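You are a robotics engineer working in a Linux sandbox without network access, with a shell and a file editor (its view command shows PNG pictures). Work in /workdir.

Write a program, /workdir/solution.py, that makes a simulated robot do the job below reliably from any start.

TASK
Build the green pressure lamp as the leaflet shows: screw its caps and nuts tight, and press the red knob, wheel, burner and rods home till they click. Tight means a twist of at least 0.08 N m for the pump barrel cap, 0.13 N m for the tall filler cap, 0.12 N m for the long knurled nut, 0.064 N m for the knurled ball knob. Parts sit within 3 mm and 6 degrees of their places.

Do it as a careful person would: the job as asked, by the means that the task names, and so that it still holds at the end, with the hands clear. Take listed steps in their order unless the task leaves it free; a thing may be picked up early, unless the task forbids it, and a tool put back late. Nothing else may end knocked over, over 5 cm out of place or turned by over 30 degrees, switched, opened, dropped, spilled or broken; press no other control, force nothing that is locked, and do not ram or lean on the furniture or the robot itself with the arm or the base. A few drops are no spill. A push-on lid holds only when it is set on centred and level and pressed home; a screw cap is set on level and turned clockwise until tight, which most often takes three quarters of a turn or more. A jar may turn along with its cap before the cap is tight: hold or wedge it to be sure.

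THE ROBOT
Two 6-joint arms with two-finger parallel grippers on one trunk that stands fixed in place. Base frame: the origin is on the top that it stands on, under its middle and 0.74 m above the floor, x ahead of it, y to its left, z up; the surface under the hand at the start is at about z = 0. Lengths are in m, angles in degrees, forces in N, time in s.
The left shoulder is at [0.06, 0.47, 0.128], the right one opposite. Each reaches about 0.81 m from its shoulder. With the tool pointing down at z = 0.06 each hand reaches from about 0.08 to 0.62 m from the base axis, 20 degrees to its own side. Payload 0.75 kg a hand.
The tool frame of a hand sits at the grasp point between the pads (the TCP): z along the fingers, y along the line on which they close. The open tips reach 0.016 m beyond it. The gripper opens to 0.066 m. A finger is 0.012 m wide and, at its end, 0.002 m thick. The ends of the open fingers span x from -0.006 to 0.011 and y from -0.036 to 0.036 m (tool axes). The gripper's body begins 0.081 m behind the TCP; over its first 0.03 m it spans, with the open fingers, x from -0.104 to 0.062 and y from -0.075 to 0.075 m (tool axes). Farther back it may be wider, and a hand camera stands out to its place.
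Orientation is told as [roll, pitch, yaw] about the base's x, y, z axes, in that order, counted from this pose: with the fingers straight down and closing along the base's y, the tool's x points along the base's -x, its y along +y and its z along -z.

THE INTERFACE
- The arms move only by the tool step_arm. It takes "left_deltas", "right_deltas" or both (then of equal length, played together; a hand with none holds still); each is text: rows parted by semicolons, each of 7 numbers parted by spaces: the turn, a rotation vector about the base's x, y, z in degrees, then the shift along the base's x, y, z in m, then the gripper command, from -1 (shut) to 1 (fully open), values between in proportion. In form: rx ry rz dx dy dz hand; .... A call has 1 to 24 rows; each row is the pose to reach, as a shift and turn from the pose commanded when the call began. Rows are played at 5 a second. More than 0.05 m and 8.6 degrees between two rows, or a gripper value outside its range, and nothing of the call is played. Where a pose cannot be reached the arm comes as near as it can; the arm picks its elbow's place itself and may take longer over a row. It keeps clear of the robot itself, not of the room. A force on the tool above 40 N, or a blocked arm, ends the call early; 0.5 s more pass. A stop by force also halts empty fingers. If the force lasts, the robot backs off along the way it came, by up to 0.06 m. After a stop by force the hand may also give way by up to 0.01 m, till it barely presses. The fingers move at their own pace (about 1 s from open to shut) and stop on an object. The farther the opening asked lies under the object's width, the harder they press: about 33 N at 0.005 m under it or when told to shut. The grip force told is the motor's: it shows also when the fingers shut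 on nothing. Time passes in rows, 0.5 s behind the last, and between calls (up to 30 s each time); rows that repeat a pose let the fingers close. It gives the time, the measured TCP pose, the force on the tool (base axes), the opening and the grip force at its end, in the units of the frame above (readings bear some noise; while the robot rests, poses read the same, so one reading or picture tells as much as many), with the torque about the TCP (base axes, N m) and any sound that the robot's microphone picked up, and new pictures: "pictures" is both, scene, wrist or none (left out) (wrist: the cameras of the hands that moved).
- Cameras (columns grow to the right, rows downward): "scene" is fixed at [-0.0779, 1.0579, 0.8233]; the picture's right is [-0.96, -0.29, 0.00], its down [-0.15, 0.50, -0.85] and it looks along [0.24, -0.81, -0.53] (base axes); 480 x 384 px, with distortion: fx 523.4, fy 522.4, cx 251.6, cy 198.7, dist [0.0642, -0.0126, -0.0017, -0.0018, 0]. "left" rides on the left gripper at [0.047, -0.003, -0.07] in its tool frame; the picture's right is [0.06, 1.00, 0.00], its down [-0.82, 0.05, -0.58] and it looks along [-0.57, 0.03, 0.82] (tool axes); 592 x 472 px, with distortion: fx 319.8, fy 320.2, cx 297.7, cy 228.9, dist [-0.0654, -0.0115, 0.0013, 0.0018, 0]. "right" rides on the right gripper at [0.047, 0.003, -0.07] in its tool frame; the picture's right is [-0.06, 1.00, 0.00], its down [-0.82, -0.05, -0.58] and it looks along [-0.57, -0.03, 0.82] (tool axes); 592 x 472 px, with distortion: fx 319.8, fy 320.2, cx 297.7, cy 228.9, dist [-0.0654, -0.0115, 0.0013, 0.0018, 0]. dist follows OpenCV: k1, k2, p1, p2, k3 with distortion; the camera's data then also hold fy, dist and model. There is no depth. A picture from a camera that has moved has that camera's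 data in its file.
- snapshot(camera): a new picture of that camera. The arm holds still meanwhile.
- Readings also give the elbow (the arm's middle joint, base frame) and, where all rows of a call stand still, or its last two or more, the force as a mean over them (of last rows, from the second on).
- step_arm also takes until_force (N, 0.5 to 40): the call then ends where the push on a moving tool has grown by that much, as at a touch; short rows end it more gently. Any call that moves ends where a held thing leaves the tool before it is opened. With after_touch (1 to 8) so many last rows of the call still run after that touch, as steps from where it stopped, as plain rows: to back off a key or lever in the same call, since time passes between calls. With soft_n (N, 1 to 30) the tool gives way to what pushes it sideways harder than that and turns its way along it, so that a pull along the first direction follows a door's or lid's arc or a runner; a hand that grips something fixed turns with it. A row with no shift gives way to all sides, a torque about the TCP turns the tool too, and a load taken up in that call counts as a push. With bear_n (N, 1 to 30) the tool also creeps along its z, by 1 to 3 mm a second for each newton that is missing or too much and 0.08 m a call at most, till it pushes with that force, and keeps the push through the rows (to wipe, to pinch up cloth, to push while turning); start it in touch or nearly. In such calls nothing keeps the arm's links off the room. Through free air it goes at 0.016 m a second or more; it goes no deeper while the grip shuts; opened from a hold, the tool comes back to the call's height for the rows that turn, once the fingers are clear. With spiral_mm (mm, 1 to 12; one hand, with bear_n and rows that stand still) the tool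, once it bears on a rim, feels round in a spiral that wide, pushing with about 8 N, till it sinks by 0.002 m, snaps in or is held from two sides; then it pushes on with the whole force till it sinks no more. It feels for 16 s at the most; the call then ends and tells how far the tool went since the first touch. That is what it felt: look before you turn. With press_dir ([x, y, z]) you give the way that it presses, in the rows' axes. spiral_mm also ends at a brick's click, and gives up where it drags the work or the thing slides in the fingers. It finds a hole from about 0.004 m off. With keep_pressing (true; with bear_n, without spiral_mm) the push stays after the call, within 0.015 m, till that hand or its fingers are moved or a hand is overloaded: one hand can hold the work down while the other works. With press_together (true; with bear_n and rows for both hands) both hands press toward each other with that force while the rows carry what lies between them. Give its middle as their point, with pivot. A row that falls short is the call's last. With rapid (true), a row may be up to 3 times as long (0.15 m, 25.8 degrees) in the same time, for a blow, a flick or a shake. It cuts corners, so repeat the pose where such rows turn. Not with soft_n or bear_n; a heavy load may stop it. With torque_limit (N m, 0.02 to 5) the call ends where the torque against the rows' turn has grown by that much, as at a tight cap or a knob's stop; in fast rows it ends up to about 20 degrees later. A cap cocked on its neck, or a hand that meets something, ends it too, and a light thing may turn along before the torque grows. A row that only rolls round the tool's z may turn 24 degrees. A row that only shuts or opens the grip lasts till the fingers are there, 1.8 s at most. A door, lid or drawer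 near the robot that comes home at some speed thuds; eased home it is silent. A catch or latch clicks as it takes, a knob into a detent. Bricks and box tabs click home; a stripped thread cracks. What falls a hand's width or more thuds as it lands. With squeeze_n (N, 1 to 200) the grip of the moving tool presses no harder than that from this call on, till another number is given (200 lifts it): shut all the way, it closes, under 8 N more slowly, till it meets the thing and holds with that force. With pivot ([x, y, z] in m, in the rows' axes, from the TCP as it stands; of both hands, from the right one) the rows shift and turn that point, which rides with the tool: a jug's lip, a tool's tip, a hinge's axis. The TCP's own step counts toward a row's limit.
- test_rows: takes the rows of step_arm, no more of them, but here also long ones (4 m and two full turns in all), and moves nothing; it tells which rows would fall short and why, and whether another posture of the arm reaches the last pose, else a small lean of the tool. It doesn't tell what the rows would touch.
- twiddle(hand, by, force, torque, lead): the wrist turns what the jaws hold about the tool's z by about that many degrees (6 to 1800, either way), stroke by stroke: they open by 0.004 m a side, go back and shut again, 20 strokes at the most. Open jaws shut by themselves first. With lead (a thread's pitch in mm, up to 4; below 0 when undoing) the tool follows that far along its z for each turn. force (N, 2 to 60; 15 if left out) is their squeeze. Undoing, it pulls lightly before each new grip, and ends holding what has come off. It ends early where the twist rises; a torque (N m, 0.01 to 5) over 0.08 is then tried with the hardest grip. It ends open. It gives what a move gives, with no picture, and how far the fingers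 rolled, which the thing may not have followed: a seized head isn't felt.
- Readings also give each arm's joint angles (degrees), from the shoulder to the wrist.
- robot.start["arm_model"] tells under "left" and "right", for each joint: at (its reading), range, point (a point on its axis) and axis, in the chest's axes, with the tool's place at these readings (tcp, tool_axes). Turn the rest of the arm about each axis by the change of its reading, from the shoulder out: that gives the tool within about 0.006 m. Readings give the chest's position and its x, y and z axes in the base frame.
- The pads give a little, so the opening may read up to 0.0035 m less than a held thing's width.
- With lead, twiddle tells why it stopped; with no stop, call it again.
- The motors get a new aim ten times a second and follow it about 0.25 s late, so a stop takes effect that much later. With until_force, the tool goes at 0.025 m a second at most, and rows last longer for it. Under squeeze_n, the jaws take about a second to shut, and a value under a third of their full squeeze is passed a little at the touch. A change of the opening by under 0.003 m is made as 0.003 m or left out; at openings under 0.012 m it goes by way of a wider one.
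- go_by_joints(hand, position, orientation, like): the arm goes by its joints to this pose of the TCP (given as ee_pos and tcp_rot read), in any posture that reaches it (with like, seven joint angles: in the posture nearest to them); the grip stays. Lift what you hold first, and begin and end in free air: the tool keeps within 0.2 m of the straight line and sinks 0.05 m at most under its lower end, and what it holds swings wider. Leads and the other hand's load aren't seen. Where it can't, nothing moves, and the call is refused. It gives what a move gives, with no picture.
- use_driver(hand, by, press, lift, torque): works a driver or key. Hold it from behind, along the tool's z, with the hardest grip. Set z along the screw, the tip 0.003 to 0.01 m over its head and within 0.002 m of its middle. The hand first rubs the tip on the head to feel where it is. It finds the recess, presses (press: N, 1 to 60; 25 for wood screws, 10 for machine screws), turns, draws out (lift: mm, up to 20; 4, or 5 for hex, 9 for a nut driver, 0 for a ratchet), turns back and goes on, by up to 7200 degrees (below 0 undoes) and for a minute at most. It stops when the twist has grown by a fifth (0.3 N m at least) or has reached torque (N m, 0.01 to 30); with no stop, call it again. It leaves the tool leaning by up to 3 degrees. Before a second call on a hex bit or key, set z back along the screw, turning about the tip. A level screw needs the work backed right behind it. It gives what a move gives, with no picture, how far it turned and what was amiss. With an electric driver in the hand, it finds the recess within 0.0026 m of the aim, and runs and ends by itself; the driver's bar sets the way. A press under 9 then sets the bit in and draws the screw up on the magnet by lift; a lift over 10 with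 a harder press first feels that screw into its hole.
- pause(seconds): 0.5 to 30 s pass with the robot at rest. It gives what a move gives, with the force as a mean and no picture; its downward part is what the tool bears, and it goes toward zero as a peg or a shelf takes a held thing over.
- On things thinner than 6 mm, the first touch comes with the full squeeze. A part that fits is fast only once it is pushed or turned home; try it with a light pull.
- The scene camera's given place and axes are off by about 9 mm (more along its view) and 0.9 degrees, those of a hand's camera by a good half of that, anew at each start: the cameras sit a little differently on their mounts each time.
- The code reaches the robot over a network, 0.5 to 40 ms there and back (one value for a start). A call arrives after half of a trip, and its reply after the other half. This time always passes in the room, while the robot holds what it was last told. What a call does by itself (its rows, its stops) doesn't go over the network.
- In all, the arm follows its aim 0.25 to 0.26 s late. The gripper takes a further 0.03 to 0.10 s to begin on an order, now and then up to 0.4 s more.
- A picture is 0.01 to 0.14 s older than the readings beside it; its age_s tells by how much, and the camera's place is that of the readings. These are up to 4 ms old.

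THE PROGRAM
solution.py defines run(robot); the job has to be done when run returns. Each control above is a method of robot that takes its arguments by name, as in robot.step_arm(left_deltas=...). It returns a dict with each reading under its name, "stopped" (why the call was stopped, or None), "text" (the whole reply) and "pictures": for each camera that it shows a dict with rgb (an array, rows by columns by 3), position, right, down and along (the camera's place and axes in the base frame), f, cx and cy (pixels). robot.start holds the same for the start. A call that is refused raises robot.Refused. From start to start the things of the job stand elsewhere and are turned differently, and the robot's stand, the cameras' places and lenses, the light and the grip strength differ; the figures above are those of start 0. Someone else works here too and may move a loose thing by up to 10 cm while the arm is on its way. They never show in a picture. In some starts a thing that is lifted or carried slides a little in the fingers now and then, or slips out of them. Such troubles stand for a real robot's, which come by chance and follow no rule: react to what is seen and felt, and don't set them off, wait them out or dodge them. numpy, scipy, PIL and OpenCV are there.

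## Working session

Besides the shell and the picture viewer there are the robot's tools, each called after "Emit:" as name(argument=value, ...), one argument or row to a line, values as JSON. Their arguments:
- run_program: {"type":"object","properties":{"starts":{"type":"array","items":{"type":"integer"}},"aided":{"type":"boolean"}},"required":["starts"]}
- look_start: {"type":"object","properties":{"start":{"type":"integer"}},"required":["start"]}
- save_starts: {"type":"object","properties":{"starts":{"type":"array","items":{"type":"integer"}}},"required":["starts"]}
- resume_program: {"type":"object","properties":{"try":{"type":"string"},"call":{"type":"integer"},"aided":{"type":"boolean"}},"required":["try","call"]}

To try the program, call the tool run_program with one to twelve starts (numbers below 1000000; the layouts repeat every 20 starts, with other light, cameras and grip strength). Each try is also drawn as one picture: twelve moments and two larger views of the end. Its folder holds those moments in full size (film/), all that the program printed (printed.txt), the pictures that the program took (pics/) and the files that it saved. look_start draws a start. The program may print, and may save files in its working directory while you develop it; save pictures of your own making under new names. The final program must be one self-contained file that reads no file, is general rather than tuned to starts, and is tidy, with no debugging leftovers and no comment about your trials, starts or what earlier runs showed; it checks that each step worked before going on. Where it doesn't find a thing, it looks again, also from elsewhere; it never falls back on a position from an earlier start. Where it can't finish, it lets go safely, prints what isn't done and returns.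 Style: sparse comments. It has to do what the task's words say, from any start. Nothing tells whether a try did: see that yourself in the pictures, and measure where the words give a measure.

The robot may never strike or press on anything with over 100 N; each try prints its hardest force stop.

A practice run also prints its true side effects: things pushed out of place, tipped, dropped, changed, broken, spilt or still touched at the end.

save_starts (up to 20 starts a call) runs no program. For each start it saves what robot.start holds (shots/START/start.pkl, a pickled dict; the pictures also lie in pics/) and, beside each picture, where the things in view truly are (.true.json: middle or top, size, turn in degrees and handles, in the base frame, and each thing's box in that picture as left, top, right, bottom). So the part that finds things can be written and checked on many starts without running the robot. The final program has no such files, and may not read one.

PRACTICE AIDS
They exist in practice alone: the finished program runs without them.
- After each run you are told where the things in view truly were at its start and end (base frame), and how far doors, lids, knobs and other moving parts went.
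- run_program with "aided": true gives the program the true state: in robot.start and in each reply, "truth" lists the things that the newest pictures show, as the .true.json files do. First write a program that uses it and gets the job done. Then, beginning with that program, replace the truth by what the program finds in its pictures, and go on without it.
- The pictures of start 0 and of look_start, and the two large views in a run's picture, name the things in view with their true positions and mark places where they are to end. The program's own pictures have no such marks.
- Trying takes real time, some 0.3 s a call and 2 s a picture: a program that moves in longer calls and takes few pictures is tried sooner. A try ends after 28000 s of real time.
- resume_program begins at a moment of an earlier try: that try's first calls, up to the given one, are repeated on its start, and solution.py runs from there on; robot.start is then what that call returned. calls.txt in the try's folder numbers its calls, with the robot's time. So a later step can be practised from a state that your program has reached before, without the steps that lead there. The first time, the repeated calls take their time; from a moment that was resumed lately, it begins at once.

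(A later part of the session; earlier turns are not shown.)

```bash
cd /workdir/dev && cat p0_head.py p1_shapes.py p2_models.py
```

```text
"""Builds the green pressure lamp with two arms, guided by their hand cameras."""
import contextlib
import copy
import itertools

import cv2
import numpy as np
from scipy.linalg import block_diag
from scipy.spatial import ConvexHull, cKDTree
from scipy.spatial.transform import Rotation

cv2.setNumThreads(1)
MM = 1e-3
DEG = np.pi / 180
X, Y, Z = np.eye(3)
norm = np.linalg.norm


class Trouble(Exception):
    """A step went wrong; it may be tried again."""


# ---------------------------------------------------------------- poses (4 x 4, metres and radians)

def rot(v):
    return cv2.Rodrigues(np.asarray(v, float))[0]


def rotvec(R):
    return Rotation.from_matrix(R).as_rotvec()


def frame(t=(0, 0, 0), R=None):
    T = np.eye(4)
    T[:3, 3] = t
    if R is not None:
        T[:3, :3] = R
    return T


def spot(x, y, z, yaw=0.0):
    """A level pose, from millimetres and degrees."""
    return frame(np.array([x, y, z]) * MM, rot(Z * yaw * DEG))


def inv(T):
    return frame(-T[:3, :3].T @ T[:3, 3], T[:3, :3].T)


def apply(T, P):
    return np.asarray(P) @ T[:3, :3].T + T[:3, 3]


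def nudge(T, d):
    """T shifted by d[:3] and turned about its own origin by d[3:], in the outer axes."""
    return frame(T[:3, 3] + d[:3], rot(d[3:]) @ T[:3, :3])


def gap(A, B):
    """The nudge that takes B to A."""
    return np.r_[A[:3, 3] - B[:3, 3], rotvec(A[:3, :3] @ B[:3, :3].T)]


def shifted(T, v):
    return frame(T[:3, 3] + v, T[:3, :3])


def unit(v):
    return v / np.maximum(norm(v, axis=-1, keepdims=True), 1e-12)


def heading(angle):
    return np.array([np.cos(angle), np.sin(angle), 0.0])


def swing(a, b):
    """The shortest rotation from direction a to direction b."""
    c = np.cross(a, b)
    return rot(unit(c) * np.arctan2(norm(c), a @ b))


def wrap(a, period=2 * np.pi):
    return (a + period / 2) % period - period / 2


def lever(p):
    """Turns a nudge about the point p into the same nudge about the origin."""
    L = np.eye(6)
    L[:3, 3:] = np.cross(np.eye(3), p)
    return L


def carry(T):
    """Turns a nudge in the frame T, about its origin, into one in the outer frame."""
    return lever(T[:3, 3]) @ np.kron(np.eye(2), T[:3, :3])


def spread(shift, turn):
    """A covariance, from deviations in millimetres and degrees."""
    return np.diag(np.r_[np.ones(3) * shift * MM, np.ones(3) * turn * DEG] ** 2)


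# ---------------------------------------------------------------- shapes (given in millimetres)

GREY, WOOD, BLOCK, GREEN, BRASS, DARK, RED, STEEL, WHITE, GLASS, HOLE, FINGER, MATT, BODY, ANY = range(15)


class Lathe:
    """A surface of revolution. A third number in a (radius, height) pair sets the stuff from there on."""

    def __init__(self, stuff, profile, at=(0, 0, 0), axis=Z, holes=()):
        self.stuff = np.array([(stuff := p[2] if len(p) > 2 else stuff) for p in profile])
        self.r, self.z = np.array([p[:2] for p in profile], float).T * MM
        self.T = frame(np.array(at) * MM, swing(Z, unit(np.array(axis, float))))
        self.holes = np.array(holes, float).reshape(-1, 3) * MM
        self.dr, self.dz = np.diff(self.r), np.diff(self.z)
        bend = np.abs(wrap(np.diff(np.arctan2(self.dz, self.dr))))
        sharp = np.r_[True, (bend > 40 * DEG) | (np.diff(self.stuff[:-1]) != 0), True]
        self.rims = np.flatnonzero(sharp & (self.r > 0.5 * MM))
        self.folds = np.flatnonzero(~sharp)
        self.middle = apply(self.T, Z * (self.z.min() + self.z.max()) / 2)
        self.size = np.hypot(self.r.max(), np.ptp(self.z) / 2)

    def points(self, tags):
        k, a = tags.T
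        r, z = (np.interp(k, np.arange(len(v)), v) for v in (self.r, self.z))
        return apply(self.T, np.c_[r * np.cos(a), r * np.sin(a), z])

    def cloud(self, pitch):
        rings = [k + j / n for k, length in enumerate(np.hypot(self.dr, self.dz))
                 for n in [int(length / pitch + 0.999)] for j in range(n)] + [len(self.dr)]
        counts = 1 + (6.3 * np.interp(rings, np.arange(len(self.r)), self.r) / pitch + 0.5).astype(int)
        return self.points(np.array([(k, 2 * np.pi * j / n) for k, n in zip(rings, counts) for j in range(n)]))

    def edges(self, eye, pitch):
        """Tags and tangents of points on the rims and on the outline as seen from eye."""
        eye = apply(inv(self.T), eye)
        far, toward = np.hypot(eye[0], eye[1]) + 1e-9, np.arctan2(eye[1], eye[0])
        flat = np.abs(self.dz) < 1e-9
        graze = (self.r[:-1] * self.dz + (eye[2] - self.z[:-1]) * self.dr) / (far * np.where(flat, 1e-12, self.dz))
        graze = np.arccos(np.clip(graze, -1, 1))
        tags, ways = [np.zeros((0, 2))], [np.zeros((0, 3))]
        for k in (*self.rims, *self.folds):
            a = np.linspace(-np.pi, np.pi, max(10, int(6.3 * self.r[k] / pitch)), endpoint=False)
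            if k in self.folds:
                facing = [(np.abs(a) < graze[j]) == (self.dz[j] > -1e-9) for j in (k - 1, k)]
                a = a[facing[0] != facing[1]]
            a = a + toward
            tags.append(np.c_[np.full(len(a), k), a])
            ways.append(np.c_[-np.sin(a), np.cos(a), 0 * a])
        for k in np.flatnonzero((graze > 0) & (graze < np.pi)):
            n = int(np.hypot(self.dr[k], self.dz[k]) / pitch + 0.6)
            for a in (toward - graze[k], toward + graze[k]):
                tags.append(np.c_[k + (np.arange(n) + 0.5) / max(n, 1), np.full(n, a)])
                ways.append(np.tile(unit(self.dr[k] * heading(a) + self.dz[k] * Z), (n, 1)))
        return np.vstack(tags), np.vstack(ways) @ self.T[:3, :3].T

    def hit(self, eye, rays):
        o, d = apply(inv(self.T), eye), rays @ self.T[:3, :3]
        flat = np.abs(self.dz) < 1e-9
        slope = self.dr / np.where(flat, 1, self.dz)
        r0, dz = self.r[:-1] + slope * (o[2] - self.z[:-1]), d[:, 2:]
        across, ahead = 1 - dz ** 2, d[:, :2] @ o[:2, None]
        a, b = across - (slope * dz) ** 2, ahead - r0 * slope * dz
        with np.errstate(all='ignore'):
            root = np.sqrt(b * b - a * (o[:2] @ o[:2] - r0 ** 2))
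            t = np.where(flat, (self.z[:-1] - o[2]) / dz, np.stack([(-b - root) / a, (-b + root) / a]))
            r = np.sqrt(o[:2] @ o[:2] + 2 * t * ahead + t * t * across)
            s = np.where(flat, (r - self.r[:-1]) / self.dr, (o[2] + t * dz - self.z[:-1]) / self.dz)
            t = np.where((s >= 0) & (s <= 1) & (t > 0), t, np.inf)
            for x, y, radius in self.holes:
                t[np.hypot(o[0] + t * d[:, :1] - x, o[1] + t * d[:, 1:2] - y) < radius] = np.inf
        t = t.min(0)
        return t.min(1), self.stuff[t.argmin(1)]


class Hull:
    """A convex solid."""

    def __init__(self, stuff, corners):
        self.stuff, self.corners = np.array([stuff]), np.array(corners, float) * MM
        hull = ConvexHull(self.corners)
        planes, self.planes = hull.equations, np.unique(hull.equations.round(6), axis=0)
        self.lines = np.array([np.delete(hull.simplices[i], k) for i, k in np.ndindex(hull.neighbors.shape)
                               if i < hull.neighbors[i, k]
                               and planes[i, :3] @ planes[hull.neighbors[i, k], :3] < 0.95])
        self.middle = (self.corners.min(0) + self.corners.max(0)) / 2
        self.size = norm(self.corners - self.middle, axis=1).max()

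    def points(self, tags):
        a, b = (self.corners[tags[:, k].astype(int)] for k in (0, 1))
        return a + (b - a) * tags[:, 2:]

    def cloud(self, pitch):
        return np.vstack([self.corners, self.points(self.edges(None, pitch)[0])])

    def edges(self, eye, pitch):
        way = self.corners[self.lines[:, 1]] - self.corners[self.lines[:, 0]]
        n = np.clip(norm(way, axis=1) / pitch, 1, 70).astype(int)
        along = np.concatenate([(np.arange(k) + 0.5) / k for k in n])
        return np.c_[np.repeat(self.lines, n, 0), along], np.repeat(unit(way), n, 0)

    def hit(self, eye, rays):
        rate = rays @ self.planes[:, :3].T + 1e-12
        t = -(self.planes[:, :3] @ eye + self.planes[:, 3]) / rate
        enter, leave = np.where(rate < 0, t, 0).max(1), np.where(rate > 0, t, np.inf).min(1)
        return np.where((enter < leave) & (enter > 0), enter, np.inf), np.repeat(self.stuff, len(rays))


def box(stuff, x, y, z0, z1, length, width, yaw=0.0):
    corners = itertools.product((-length / 2, length / 2), (-width / 2, width / 2), (z0, z1))
    return Hull(stuff, np.array(list(corners)) @ rot(Z * yaw * DEG).T + [x, y, 0])


def holder(x, y, radius, side=32.0, top=26.0):
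    """A wooden block with a socket in it."""
    return [box(BLOCK, x, y, 12, top, side, side), Lathe(ANY, [(radius, top + 0.05), (0, top + 0.05)], (x, y, 0))]



# ---------------------------------------------------------------- the kit
# The board's frame: z = 0 on the table, the tank's seat at x = y = 0. A part's frame sits at its foot.

BOARD_TOP = 12.0
BOSSES = [(sx * $bo_d, sy * $bo_d) for sx, sy in ((1, -1), (-1, -1), (1, 1), (-1, 1))]
ROD_RACK = [(4, 385), (-29, 340), (-62, 385), (-95, 340)]
BURNER_RACK, STRAINER_RACK, PEG = (-5, -170), (-10, -375), (-85, -130)


def tube(outer, inner, top, x, y):
    return Lathe(BRASS, [(outer, 56), (outer, top), (inner, top, HOLE), (0, top)], (x, y, 0))


def can(stuff, radius, height, hole=0.0):
    return [Lathe(stuff, [(0, 0), (radius, 0), (radius, height), *[(hole, height, HOLE)] * (hole > 0), (0, height)])]


def bore(stuff, radius, height, x, y):
    return Lathe(stuff, [(radius, height), (radius, 0)], (x, y, 0))


SHAPES = {
    'board': [box(WOOD, $bx, 0, 11.5, BOARD_TOP, $bl, $bw),
              *holder(*BURNER_RACK, $bb_r), *holder(-10, -255, $gb_r), *holder(-10, -315, $pb_r),
              *holder(*STRAINER_RACK, $sb_r), *[shape for at in ROD_RACK for shape in holder(*at, $rb_r)],
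              Lathe(BLOCK, [($peg_r, 12), ($peg_r, $peg_z), (0, $peg_z)], (*PEG, 0)),
              *[box(BLOCK, *$cl_d * heading(a * DEG)[:2], 12, $cl_z, $cl_w, $cl_l, a) for a in (0, $cl_a, -$cl_a)],
              *[box(BLOCK, x, y + side * 0.205 * length, 12, 22, length, $rail_w)
                for x, y, length in ((110, 330, 127), (110, 175, 119), (-55, 262, 60)) for side in (-1, 1)]],
    'tank': [Lathe(GREEN, [($tR, 0), ($tR, $tz1), ($tR2, $tz2), ($tR3, $tz3), ($sR, $tz4), ($sR, $sz), (0, $sz)]),
             tube($ct_R, $ct_r, $ct_z, 0, 0), tube($st_R, $st_r, $st_z, -27, 0),
             tube($fn_R, $fn_r, $fn_z, 0, 58), tube($pn_R, $pn_r, $pn_z, 0, -58),
             Lathe(BRASS, [($v_R, 56), ($v_R, $v_z), ($v_r, $v_z, STEEL), ($v_r, $v_z2), (0, $v_z2)], (-58, 0, 0))],
    'plunger': [Lathe(ANY, [(0, 0), ($pg_R, 0), ($pg_R, $pg_c), ($pg_r, $pg_c, STEEL), ($pg_r, $pg_z0, BRASS),
                            ($pg_F, $pg_z0), ($pg_F, $pg_z1), ($pg_r, $pg_z1, STEEL), ($pg_r, $pg_h), (0, $pg_h)])],
    'pump cap': can(BRASS, $pc_R, $pc_h, $pc_r),
    'knob': can(RED, $rk_R, $rk_h),
    'strainer': [Lathe(BRASS, [(0, 0), ($sn_b, 0), ($sn_b, $sn_z), ($sn_R, $sn_z), ($sn_R, $sn_h),
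                               ($sn_r, $sn_h, ANY), (0, $sn_h)])],
    'wheel': can(DARK, $wh_R, $wh_h),
    'filler cap': can(BRASS, $fc_R, $fc_h),
    'collar': [Lathe(ANY, [($co_r, 0), ($co_R, 0), ($co_R, $co_h, STEEL), ($co_r, $co_h, ANY), ($co_r, 0)])],
    'plate': [Lathe(MATT, [($pl_c, 0), ($pl_R, 0), ($pl_R, $pl_t), ($pl_Ro, $pl_t), ($pl_Ro, $pl_h), ($pl_Ri, $pl_h),
                            ($pl_Ri, $pl_t), ($pl_c, $pl_t), ($pl_c, 0)], holes=[(-27, 0, $pl_s)]),
              bore(MATT, $pl_s, $pl_t, -27, 0),
              *[Lathe(MATT, [($bo_R, $pl_t), ($bo_R, $bo_h), ($bo_r, $bo_h, ANY), (0, $bo_h)], (*at, 0))
                for at in BOSSES]],
    'baffle': [Lathe(BRASS, [($bf_Ri, 0), ($bf_R, 0), ($bf_R, $bf_t), ($bf_Ro, $bf_z2), ($bf_Ro, $bf_h),
                             ($bf_Ri, $bf_h), ($bf_Ri, 0)], holes=[(-27, 0, $bf_s)]),
               bore(BRASS, $bf_s, $bf_z3, -27, 0)],
    'generator': [Lathe(BRASS, [(0, 0), ($ge_r, 0), ($ge_r, $ge_z0), ($ge_R, $ge_z0), ($ge_R, $ge_z1), ($ge_r, $ge_z1),
                                ($ge_r, $ge_z2), ($ge_t, $ge_h), (0, $ge_h)])],
    'nut': [Lathe(BRASS, [(0, 0, HOLE), ($nu_b, 0, BRASS), ($nu_R, 0), ($nu_R, $nu_h), ($nu_r, $nu_h, HOLE), (0, $nu_h)])],
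    'burner': [Lathe(BRASS, [(0, 0), ($bu_r0, 0), ($bu_r0, $bu_z0), ($bu_R, $bu_z0), ($bu_R, $bu_z1), ($bu_r, $bu_z1),
                             ($bu_r, $bu_zb + 2)]),
               Lathe(STEEL, [($bu_sr, $bu_zt - 2), ($bu_sr, $bu_h), (0, $bu_h)]),
               box(BRASS, $bu_x, 0, $bu_zb, $bu_zt, $bu_l, $bu_w),
               Lathe(BRASS, [(0, -$bu_ce), ($bu_cr, -$bu_ce), ($bu_cr, $bu_ce), (0, $bu_ce)], (0, 0, $bu_cz), Y),
               Lathe(BRASS, [(0, $bu_sz), ($bu_sR, $bu_sz), ($bu_sR, $bu_zb + 1)], (-27, 0, 0)),
               *[Lathe(WHITE, [(0, $bu_m0), (5, $bu_m1), ($bu_m2, $bu_m3), ($bu_mr, 56), ($bu_m4, 69), ($bu_m5, 75),
                               ($bu_cr, $bu_m6, BRASS), ($bu_cr, $bu_cz)], (0, side * $bu_cy, 0)) for side in (-1, 1)]],
    'rod': [Lathe(STEEL, [(0, 0), ($ro_r, 0), ($ro_r, $ro_z0), ($ro_R, $ro_z0), ($ro_R, $ro_z1), ($ro_r2, $ro_z1),
                          ($ro_r2, $ro_z2), ($ro_t, $ro_h), (0, $ro_h)])],
    'globe': [Lathe(GLASS, [($gl_r, 0), ($gl_R, 0), ($gl_R, $gl_h), ($gl_r, $gl_h), ($gl_r, 0)])],
    'ring': [Lathe(MATT, [($rg_Ri, 0), ($rg_R, 0), ($rg_R, $rg_t), ($rg_Ro, $rg_t), ($rg_Ro, $rg_h), ($rg_Ri, $rg_h),
                           ($rg_Ri, 0)], holes=[(*at, $rg_r) for at in BOSSES]),
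             *[bore(MATT, $rg_r, $rg_t, *at) for at in BOSSES]],
    'hood': [Lathe(GREEN, [(0, 0), ($hd_f, 0), ($hd_f, $hd_z0), ($hd_R, $hd_z0), ($hd_R, $hd_z1), ($hd_r1, $hd_z2), ($hd_r1, $hd_z3),
                           ($hd_r2, $hd_z3), ($hd_r2, $hd_z4), ($hd_r3, $hd_h), ($hd_r, $hd_h, HOLE), (0, $hd_h)])],
    'ball': [Lathe(BRASS, [(0, 0), ($ba_b, 0), ($ba_R0, 4), ($ba_R, 11), ($ba_R2, 17.5), ($ba_r, $ba_h), (0, $ba_h)])],
}
PARTS = ('plunger', 'pump cap', 'knob', 'strainer', 'wheel', 'filler cap', 'collar', 'plate', 'baffle', 'generator',
         'nut', 'burner', 'rod 1', 'rod 2', 'rod 3', 'rod 4', 'globe', 'ring', 'hood', 'ball')
REVERSIBLE = ('collar', 'globe')
LARGE = ('collar', 'plate', 'baffle', 'burner', 'globe', 'ring', 'hood')
HOMES = {'plate': spot(110, 175, 22), 'ring': spot(110, 330, 22), 'baffle': spot(-55, 262, 22),
         'generator': spot(-10, -255, 16), 'plunger': spot(-10, -315, 12), 'strainer': spot(*STRAINER_RACK, 14),
         'burner': spot(*BURNER_RACK, 15), **{f'rod {k + 1}': spot(*at, 12) for k, at in enumerate(ROD_RACK)}}
ZONES = {'collar': ((-140, 110), (30, 220)), 'globe': ((60, -240), (180, -20)), 'hood': ((60, -400), (180, -280)),
         'burner': ((-70, -215), (40, -105)),
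         **dict.fromkeys(('pump cap', 'knob', 'strainer', 'wheel', 'filler cap', 'nut', 'ball'), ((-235, -410), (120, 20)))}


def finger(side):
    """One finger in the tool's axes, as if shut: its blade, and the shoulder and carriage behind that."""
    blade = [($f_xf, $f_y0, $f_z), ($f_xb, $f_y0, $f_z), ($f_xf, $f_t, $f_z), ($f_xb, $f_t, $f_z),
             ($f_xf2, $f_yb, -40), ($f_xf2, $f_yo, -40), ($f_xb2, $f_yb, -40), ($f_xb2, $f_yo, -40)]
    shoulder = itertools.product((-24, $f_sx), (7, $f_sy), ($f_sz, -82))
    return [Hull(FINGER, np.array(blade) * [1, side, 1]), Hull(FINGER, np.array(list(shoulder)) * [1, side, 1])]


FINGERS = {side: finger(side) for side in (-1, 1)}
HAND = [box(BODY, 0, 0, -112, -72, 50, 152), box(BODY, -64, 0, -150, -80, 82, 50),
        box(BODY, 44, 0, -98, -66, 38, 26), box(BODY, 0, 0, -235, -112, 66, 66)]
FOREARM = [box(BODY, 0, 0, -30, 320, 56, 70)]
```

```bash
cd /workdir/dev && cat p3_view.py p4_arm.py
```

```text
# ---------------------------------------------------------------- pictures

class Thing:
    """A rigid body. Its pose is kept in the frame of what carries it: the board, a part or a hand."""

    def __init__(self, name, shapes, local=None, parent=None):
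        self.name, self.shapes, self.parent, self.slot = name, shapes, parent, None
        self.local, self.firm = np.eye(4) if local is None else local, True
        self.middles = np.array([s.middle for s in shapes])
        self.sizes = np.array([s.size for s in shapes])
        self.cloud = np.vstack([s.cloud(5 * MM) for s in shapes])
        self.middle = (self.cloud.min(0) + self.cloud.max(0)) / 2 * Z
        self.outline = self.cloud[np.unique(np.round(self.cloud / (9 * MM)), axis=0, return_index=True)[1]]

    @property
    def T(self):
        return self.local if self.parent is None else self.parent.T @ self.local

    def at(self, T):
        """A copy that stands free at the pose T."""
        twin = copy.copy(self)
        twin.local, twin.parent, twin.slot = T, None, None
        return twin

    def state(self):
        return self.local

    def correct(self, state, d):
        self.local = nudge(state, d)

    def sway(self, n):
        """How the thing moves in the board's frame as the filter's n numbers change."""
        A = np.zeros((6, n)) if self.parent is None else self.parent.sway(n)
        if self.slot is not None:
            A[:, self.slot] = carry(np.eye(4) if self.parent is None else self.parent.T) @ lever(self.local[:3, 3])
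        return A


def cast(things, eye, rays, through=(GLASS,)):
    """Distance, stuff and owner of what each ray meets first."""
    depth, stuff, owner = np.full(len(rays), np.inf), np.full(len(rays), GREY), np.full(len(rays), -1)
    for i, thing in enumerate(things):
        T = thing.T
        o, d = apply(inv(T), eye), rays @ T[:3, :3]
        to = thing.middles - o
        along = to @ d.T
        near = ((to * to).sum(1) - thing.sizes ** 2)[:, None] < along * np.maximum(along, 0)
        for shape, mask in zip(thing.shapes, near):
            k = np.flatnonzero(mask)
            if len(k) and shape.stuff[0] not in through:
                t, m = shape.hit(o, d[k])
                front = t < depth[k]
                depth[k[front]], stuff[k[front]], owner[k[front]] = t[front], m[front], i
    return depth, stuff, owner


def ramp(value, no, yes):
    return np.clip((value - no) * (2 / (yes - no)) - 1, -1, 1)


def evidence(stuff, tone):
    """From -1 to 1, how well tones (light, red and blue, against those of the board) suit the stuff."""
    light, red, blue = np.moveaxis(tone, -1, 0)
    if stuff == GREEN:
        return ramp(red, -0.25, -0.42)
    if stuff == BRASS:
        shine = np.minimum.reduce([ramp(light, 0, 0.2), ramp(red, -0.03, -0.09), ramp(blue + 1.2 * red, 0.1, -0.15)])
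        return np.minimum(np.maximum(ramp(blue, -0.1, -0.27), shine), ramp(red, -0.75, -0.5))
    if stuff == RED:
        return ramp(red, 0.3, 0.55)
    if stuff in (DARK, FINGER):
        return np.minimum.reduce([ramp(light, -0.45, -0.75), ramp(blue, 0.03, 0.18), ramp(np.abs(red), 0.5, 0.35)])
    if stuff == WHITE:
        return np.minimum(ramp(light, -0.3, 0), ramp(blue, 0.1, 0.27))
    if stuff == MATT:
        return np.minimum(ramp(light, -1.1, -0.8), ramp(blue, 0.08, 0.24))
    if stuff == HOLE:
        return ramp(light, -0.7, -1.3)
    return np.zeros_like(light)


class View:
    """One picture. Points in it are given in ideal pixels: undistorted, from the optical axis."""

    def __init__(self, picture, T, wood):
        self.T = T
        self.f, self.fy = picture['f'], picture.get('fy', picture['f'])
        self.centre = picture['cx'], picture['cy']
        self.dist = np.array(picture.get('dist', np.zeros(5)), float).tolist()
        self.rgb = cv2.GaussianBlur(np.asarray(picture['rgb'], np.float32), (0, 0), 0.6)
        self.wood = np.zeros(3, np.float32)
        tones = self.tones(self.rgb[::4, ::4]).reshape(-1, 3)
        tones = tones[(np.abs(tones - wood) < (0.5, 0.12, 0.13)).all(1)]
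        self.wood = np.float32(wood) if len(tones) < 500 else np.median(tones, 0)

    def tones(self, rgb):
        return np.log(rgb + 6) @ np.float32([[1 / 3, 1, 0], [1 / 3, -1, -1], [1 / 3, 0, 1]]) - self.wood

    def pixels(self, uv):
        x, y = (np.asarray(uv[..., k] / self.f, np.float32).clip(-1.3, 1.3) for k in (0, 1))
        k1, k2, p1, p2, k3 = self.dist
        s = x * x + y * y
        radial = 1 + s * (k1 + s * (k2 + s * k3))
        return (self.centre[0] + self.f * (x * radial + 2 * p1 * x * y + p2 * (s + 2 * x * x)),
                self.centre[1] + self.fy * (y * radial + 2 * p2 * x * y + p1 * (s + 2 * y * y)))

    def sample(self, image, uv):
        return cv2.remap(image, *self.pixels(uv), cv2.INTER_LINEAR, borderMode=cv2.BORDER_REPLICATE)

    def within(self, uv, margin=4):
        u, v = self.pixels(uv)
        h, w = self.rgb.shape[:2]
        return (u > margin) & (u < w - 1 - margin) & (v > margin) & (v < h - 1 - margin)

    def project(self, P):
        c = (P - self.T[:3, 3]) @ self.T[:3, :3]
        return self.f * c[..., :2] / np.maximum(c[..., 2:], 1e-4)

    def rays(self, uv):
        return unit(np.c_[uv, np.full(len(uv), self.f)]) @ self.T[:3, :3].T

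    def slopes(self, P):
        """How the pixels of the points change as the points move: (n, 2, 3)."""
        c = (P - self.T[:3, 3]) @ self.T[:3, :3]
        J = np.zeros((len(P), 2, 3))
        J[:, 0, 0] = J[:, 1, 1] = 1
        J[:, :, 2] = -c[:, :2] / c[:, 2:]
        return self.f / c[:, 2, None, None] * J @ self.T[:3, :3].T


class Edges:
    """The points of the things' edges that a view should show, with the stuff on their two sides."""

    def __init__(self, view, things, scene, step=5.0, whole=False):
        eye = view.T[:3, 3]
        P, ways, owner, kind = [np.zeros((0, 3))], [np.zeros((0, 3))], [[]], [[]]
        self.source = []
        for i, thing in enumerate(things):
            T = thing.T
            local, to = apply(inv(T), eye), apply(T, thing.middles) - eye
            far = norm(to, axis=1)
            for shape, d, ahead in zip(thing.shapes, far, to @ view.T[:3, 2]):
                if whole or ahead + shape.size > 0.6 * (d - shape.size):
                    tags, way = shape.edges(local, step * max(d, 0.06) / view.f)
                    self.source.append((thing, shape, tags))
                    P.append(apply(T, shape.points(tags)))
                    ways.append(way @ T[:3, :3].T)
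                    owner.append(np.full(len(tags), i))
                    kind.append(np.full(len(tags), shape.stuff[0]))
        P, ways, owner, kind = np.vstack(P), np.vstack(ways), np.concatenate(owner), np.concatenate(kind)
        k = np.flatnonzero((whole | view.within(view.project(P))) & ((P - eye) @ view.T[:3, 2] > 0.02))
        k = k[cast(scene, eye, unit(P[k] - eye))[0] > norm(P[k] - eye, axis=1) - 0.8 * MM]
        uv, tangent = view.project(P[k]), unit(np.einsum('nij,nj->ni', view.slopes(P[k]), ways[k]))
        normal = tangent[:, ::-1] * [1, -1]
        depth, stuff, _ = (v.reshape(2, -1) for v in cast(scene, eye, view.rays(np.r_[uv - 1.6 * normal, uv + 1.6 * normal])))
        keep = ((stuff == FINGER).any(0) == (kind[k] == FINGER)) & ~np.isin(stuff, (FINGER, DARK, BODY)).all(0)
        self.index = k[keep]
        self.P, self.owner = P[self.index], owner[self.index].astype(int)
        self.uv, self.normal, self.stuff = uv[keep], normal[keep], stuff[:, keep]
        self.push = np.einsum('ni,nij->nj', self.normal, view.slopes(self.P))


OPPONENT = np.array([[0.33, 0.34, 0.33], [1.1, -1.1, 0], [0.5, 0.5, -1.0]], np.float32)


def crossings(view, edges, reach, count=3):
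    """Offsets along the normals at which the picture has edges, and how well each suits."""
    s = np.arange(-reach - 2, reach + 3.0)
    rgb = view.sample(view.rgb, edges.uv[:, None] + s[:, None] * edges.normal[:, None])
    line, tones = rgb @ OPPONENT.T, view.tones(rgb)
    step = norm(line[:, 2:] - line[:, :-2], axis=2)
    a, b, c = step[:, :-2], step[:, 1:-1], step[:, 2:]
    contrast = b / (line[:, :-4, 0] + line[:, 4:, 0] + 80)
    merit = ((b >= a) & (b > c)) * contrast ** 2 / (contrast ** 2 + 0.06 ** 2)
    for stuff in set(edges.stuff.ravel()) & {GREEN, BRASS, RED, DARK, FINGER, MATT}:
        for own, other, near, far in ((0, 1, np.s_[:-4], np.s_[4:]), (1, 0, np.s_[4:], np.s_[:-4])):
            k = np.flatnonzero(edges.stuff[own] == stuff)
            suits = evidence(stuff, tones[k])
            alone = np.isin(edges.stuff[other, k], (GREY, WOOD))[:, None]
            merit[k] *= (1 + 0.75 * np.minimum(suits[:, near], 0)) * (1 - 0.5 * alone * np.maximum(suits[:, far], 0))
    offset = s[2:-2] + 0.5 * (a - c) / np.minimum(a - 2 * b + c, -1e-6)
    best = np.argsort(-merit * (1 - 0.5 * np.abs(s[2:-2]) / reach), 1)[:, :count]
    merit = np.take_along_axis(merit, best, 1)
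    return np.where(merit > 0, np.take_along_axis(offset, best, 1), 0), merit


# ---------------------------------------------------------------- arms (in axes at the shoulder)

UPPER, KINK, FORE, TOOL = np.hypot(0.0595, 0.3), np.arctan2(0.0595, 0.3), 0.3, 0.1998
LIMITS = np.array([(-74, -45, 28, -140, 20, -166), (74, 66, 168, 140, 121, 166)]) * DEG
OPEN = 0.066


def spins(axis, a):
    K = np.cross(np.eye(3), axis)
    return np.eye(3) + np.sin(a)[..., None, None] * K + (1 - np.cos(a))[..., None, None] * (K @ K)


def frames(t, R):
    T = np.zeros(np.broadcast_shapes(t.shape[:-1], R.shape[:-2]) + (4, 4))
    T[..., :3, :3], T[..., :3, 3], T[..., 3, 3] = R, t, 1
    return T


def chain(Q):
    """The tool's poses at the joint angles Q, with the joints' points and axes."""
    R, p, points, axes = np.eye(3), np.zeros(Q.shape[:-1] + (3,)), [], []
    links = [(0, 0, 0), (0.0595, 0, 0.3), (0, 0, FORE), (0, 0, 0), (0, 0, 0), (0, 0, TOOL)]
    for j, (axis, link) in enumerate(zip((Z, Y, Y, Z, Y, Z), links)):
        R = R @ spins(axis, Q[..., j])
        points.append(p)
        axes.append(R @ axis)
        p = p + R @ link
    return frames(p, R), np.stack(points, -2), np.stack(axes, -2)


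def jacobian(q):
    T, points, axes = chain(q)
    return T, np.c_[np.cross(axes, T[:3, 3] - points), axes].T


def angles(T):
    """The joint angles for tool poses, elbow up and wrist bent down; NaN out of reach."""
    w = T[..., :3, 3] - TOOL * T[..., :3, 2]
    far, slope = norm(w, axis=-1), np.arctan2(np.hypot(w[..., 0], w[..., 1]), w[..., 2])
    with np.errstate(invalid='ignore'):
        upper = slope - np.arccos((UPPER ** 2 + far ** 2 - FORE ** 2) / (2 * UPPER * far)) - KINK
        fore = slope + np.arccos((FORE ** 2 + far ** 2 - UPPER ** 2) / (2 * FORE * far))
    waist = np.arctan2(w[..., 1], w[..., 0])
    M = spins(Y, -fore) @ spins(Z, -waist) @ T[..., :3, :3]
    return np.stack([waist, upper, fore - upper, np.arctan2(M[..., 1, 2], M[..., 0, 2]),
                     np.arccos(M[..., 2, 2].clip(-1, 1)), np.arctan2(M[..., 2, 1], -M[..., 2, 0])], -1)


def loads(Q):
    """The lever of the hand's weight about each joint."""
    T, points, axes = chain(Q)
    return -np.cross(axes, (T[..., :3, 3] - 0.11 * T[..., :3, 2])[..., None, :] - points)[..., 2]


def read_pose(position, rpy):
    return frame(position, Rotation.from_euler('xyz', rpy, degrees=True).as_matrix() @ np.diag([-1.0, 1, -1]))


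class Arm:
    """One arm: its readings, what has been learnt of their errors, and its commands."""

    BASE, ZERO, SAG, MOUNT, DRIFT = (slice(k, k + 6) for k in range(0, 30, 6))
    WANDER = spread(0.35, 0.1)
    UNKNOWN = block_diag(spread([6, 3, 2], 0.4), np.diag([0.1, 0.8, 0.8, 3, 3, 3.5]) ** 2 * DEG ** 2,
                         np.diag([0.01, 0.6, 1.2, 2, 2, 0.01]) ** 2 * DEG ** 2, spread([6, 6, 9], 0.6), WANDER)

    def __init__(self, world, side, start):
        self.world, self.side, self.slot = world, side, None
        self.shoulder = np.array(start['arm_model'][side]['point'][1]) + np.round(start['chest position'], 3)
        self.signs = np.array([-1, 1, 1, -1, 1, -1]) if side == 'left' else np.ones(6)
        self.errors, self.wood = np.zeros(30), (4.78, 0.235, -0.415)
        self.q = self.other = None
        self.hand, self.held, self.sure = 1.0, None, False
        self.slack = np.zeros(6)
        self.friction = np.array([(0, 0, 0.14, 0), (0, -2.7, 0.3, 1.8), (-0.35, 0, 0.5, 0),
                                  (0, -3, 0.13, 0), (-0.1, 0, 0.22, 0), (0, 0, 0.2, 0)]) * DEG
        self.doubt = np.array([np.diag([0.1, 0.3, 0.08, 0.3]), np.diag([0.3, 1, 0.3, 0.7]), np.diag([0.4, 0.5, 0.2, 0.3]),
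                               *[np.diag([0.1, 1, 0.08, 0.3])] * 3]) ** 2 * DEG ** 2
        self.fingers = [Thing('finger', FINGERS[k], parent=self) for k in (-1, 1)]
        self.body, self.forearm = Thing('hand', HAND, parent=self), Thing('forearm', FOREARM)
        self.read(start)
        self.command = chain(self.q + self.lag(self.q)[0])[0]
        camera = start['pictures'][side]
        self.mount = inv(read_pose(start[side + '_ee_pos'], start[side + '_tcp_rot'])) @ frame(
            camera['position'], np.array([camera['right'], camera['down'], camera['along']]).T)
        self.mount[:3, :3] = rot(rotvec(self.mount[:3, :3]))

    def read(self, reply):
        q = np.array(reply[self.side + '_joint angles'])[[0, 1, 3, 4, 5, 6]] * self.signs * DEG
        self.reading = shifted(read_pose(reply[self.side + '_ee_pos'], reply[self.side + '_tcp_rot']), -self.shoulder)
        T, J = jacobian(q)
        weight = np.r_[np.full(3, 1 / (0.07 * MM)), np.full(3, 1 / (0.04 * DEG))]
        J, e = J * weight[:, None], gap(self.reading, T) * weight
        q = q + np.linalg.solve(J.T @ J + np.eye(6) / (0.04 * DEG) ** 2, J.T @ e)
        self.travel = 0 if self.q is None else norm(q - self.q)
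        self.q, self.opening = q, reply[self.side + '_opening']
        self.force, self.moment = (np.array(reply[self.side + key]) for key in ('_force', '_moment'))
        for thing, k in zip(self.fingers, (-1, 1)):
            thing.local = frame(k * Y * self.opening / 2)
        self.correct(self.errors, 0)

    def state(self):
        return self.errors

    def correct(self, state, d):
        self.errors = e = state + d
        self.base = nudge(frame(self.shoulder), e[self.BASE])
        self.load = loads(self.q)
        T, self.J = jacobian(self.q + e[self.ZERO] + e[self.SAG] * self.load)
        self.T = nudge(self.base @ T, e[self.DRIFT])

    def sway(self, n):
        A, L = np.zeros((6, n)), lever(self.T[:3, 3])
        J = L @ np.kron(np.eye(2), self.base[:3, :3]) @ self.J
        A[:, self.slot] = np.c_[lever(self.base[:3, 3]), J, J * self.load, np.zeros((6, 6)), L]
        return A

    def camera(self):
        return self.T @ nudge(self.mount, self.errors[self.MOUNT])

    def camera_sway(self, n):
        A = self.sway(n)
        A[:, self.slot][:, self.MOUNT] = carry(self.T) @ lever(self.mount[:3, 3])
        return A

    def posed(self, Q):
        """The tool's true poses and the joints' points at the readings Q."""
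        T, points, _ = chain(Q + self.errors[self.ZERO] + self.errors[self.SAG] * loads(Q))
        return self.base @ T, apply(self.base, points)

    def bulk(self, q, opening):
        """The fingers, hand and forearm at a posture, as things that hide others."""
        T, joints = self.posed(q)
        fingers = [thing.at(T @ frame(k * Y * opening / 2)) for thing, k in zip(self.fingers, (-1, 1))]
        return [*fingers, self.body.at(T), self.forearm.at(frame(joints[2], swing(Z, unit(joints[3] - joints[2]))))]

    def solve(self, T):
        """The readings at which the tool truly has the poses T."""
        drift = self.errors[self.DRIFT]
        Q = angles(inv(self.base) @ frames(T[..., :3, 3] - drift[:3], rot(-drift[3:]) @ T[..., :3, :3]))
        Q = Q - self.errors[self.ZERO]
        return Q - self.errors[self.SAG] * loads(Q - self.errors[self.SAG] * loads(Q))

    def lag(self, Q):
        """How far the joints hang behind their command, and how far friction holds them either way."""
        g = loads(Q)
        a, b, c, d = self.friction.T
        return a + b * g, np.maximum(c + d * np.abs(g), 0.05 * DEG)

    def learn(self, ways):
        lead = np.nan_to_num(angles(self.command) - self.q)
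        for j in np.flatnonzero(ways):
            h = np.array([1, self.load[j], ways[j], ways[j] * abs(self.load[j])])
            gain = self.doubt[j] @ h / (h @ self.doubt[j] @ h + (0.25 * DEG) ** 2)
            self.friction[j] += gain * np.clip(lead[j] - h @ self.friction[j], -0.7 * DEG, 0.7 * DEG)
            self.doubt[j] -= np.outer(gain, h @ self.doubt[j])

    def send(self, poses, **options):
        """Commands the poses, one a row or more. Returns whether the arm was let through."""
        poses = self.split(poses)
        for k in range(0, len(poses), 24):
            steps = [gap(T, self.command) for T in poses[k:k + 24]]
            rows = ['%.3f %.3f %.3f %.5f %.5f %.5f %.4f' % (*d[3:] / DEG, *d[:3], self.hand) for d in steps]
            reply = self.world.call('step_arm', **{self.side + '_deltas': '; '.join(rows)}, **options)
            self.command = poses[k:k + 24][-1]
            if reply['stopped'] or 'out of reach' in reply['text']:
                self.command, self.sure, self.slack = self.reading, False, np.zeros(6)
                return False
        return True

    def grip(self, opening, **options):
        self.hand = 2 * np.clip(opening / OPEN, 0, 1) - 1
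        self.send([self.command], **options)

    def follow(self, Q, stride=30 * MM, learn=False, pace=6.5 * DEG, **options):
        """Follows a joint path that begins where the arm is, leading each joint by its lag."""
        T = chain(Q)[0]
        turn = np.arccos(np.clip((np.einsum('nij,nij->n', T[1:, :3, :3], T[:-1, :3, :3]) - 1) / 2, -1, 1))
        cost = np.maximum(norm(np.diff(T[:, :3, 3], axis=0), axis=1) / stride, turn / pace)
        cost = np.r_[0, np.cumsum(np.maximum(cost, np.abs(np.diff(Q, axis=0)).max(1) / (9 * DEG)))]
        n = max(1, int(np.ceil(cost[-1])))
        marks = np.linspace(0, cost[-1], n + 1)
        if n > 2:
            marks = np.r_[0, marks[1] / 3, marks[1:-1], marks[-1] - marks[1] / 3, marks[-1]]
        Q = np.array([np.interp(marks, cost, column) for column in Q.T]).T
        middle, play = self.lag(Q)
        slack, stuck, run, aims = self.slack.copy(), Q[0].copy(), np.zeros(6), []
        bias = np.nan_to_num(angles(self.command) - self.q - middle[0] - slack * play[0])
        for k in range(1, len(Q)):
            moved = np.abs(Q[k] - stuck) > 0.04 * DEG
            way = np.where(moved, np.sign(Q[k] - stuck), slack)
            run = np.where(way == slack, run, 0) + (Q[k] - stuck) * moved
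            slack, stuck = way, np.where(moved, Q[k], stuck)
            aims.append(Q[k] + middle[k] + slack * play[k] + bias * np.exp(-(norm(Q[k] - Q[0]) / 0.25) ** 2))
        if not self.send(chain(np.array(aims))[0], **options):
            return False
        self.slack = slack
        if learn and self.sure and norm(Q[-1] - Q[0]) > 0.25:
            self.learn(np.where(np.abs(run) > 1.5 * DEG, slack, 0))
        return True

    def split(self, poses):
        """Puts in rows wherever a step would be too long."""
        out, last = [], self.command
        for T in poses:
            d = gap(T, last)
            rolls = norm(d[:3]) + norm(np.cross(d[3:], last[:3, 2])) < 1e-6
            n = int(max(norm(d[:3]) / 0.049, norm(d[3:]) / ((23 if rolls else 8.5) * DEG))) + 1
            out += [nudge(last, d * (k + 1) / n) for k in range(n)]
            last = T
        return out

    def anchor(self):
        """Makes the commanded pose known, by giving one outright."""
        q = self.q + self.lag(self.q)[0]
        T = shifted(chain(q)[0], self.shoulder)
        rpy = Rotation.from_matrix(T[:3, :3] @ np.diag([-1.0, 1, -1])).as_euler('xyz', degrees=True)
        try:
            self.world.call('go_by_joints', hand=self.side, position=T[:3, 3].tolist(), orientation=rpy.tolist(),
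                            like=np.insert(q * self.signs / DEG, 2, 0).tolist())
        except self.world.robot.Refused:
            return
        self.command, self.slack, self.sure = chain(q)[0], np.zeros(6), True
```

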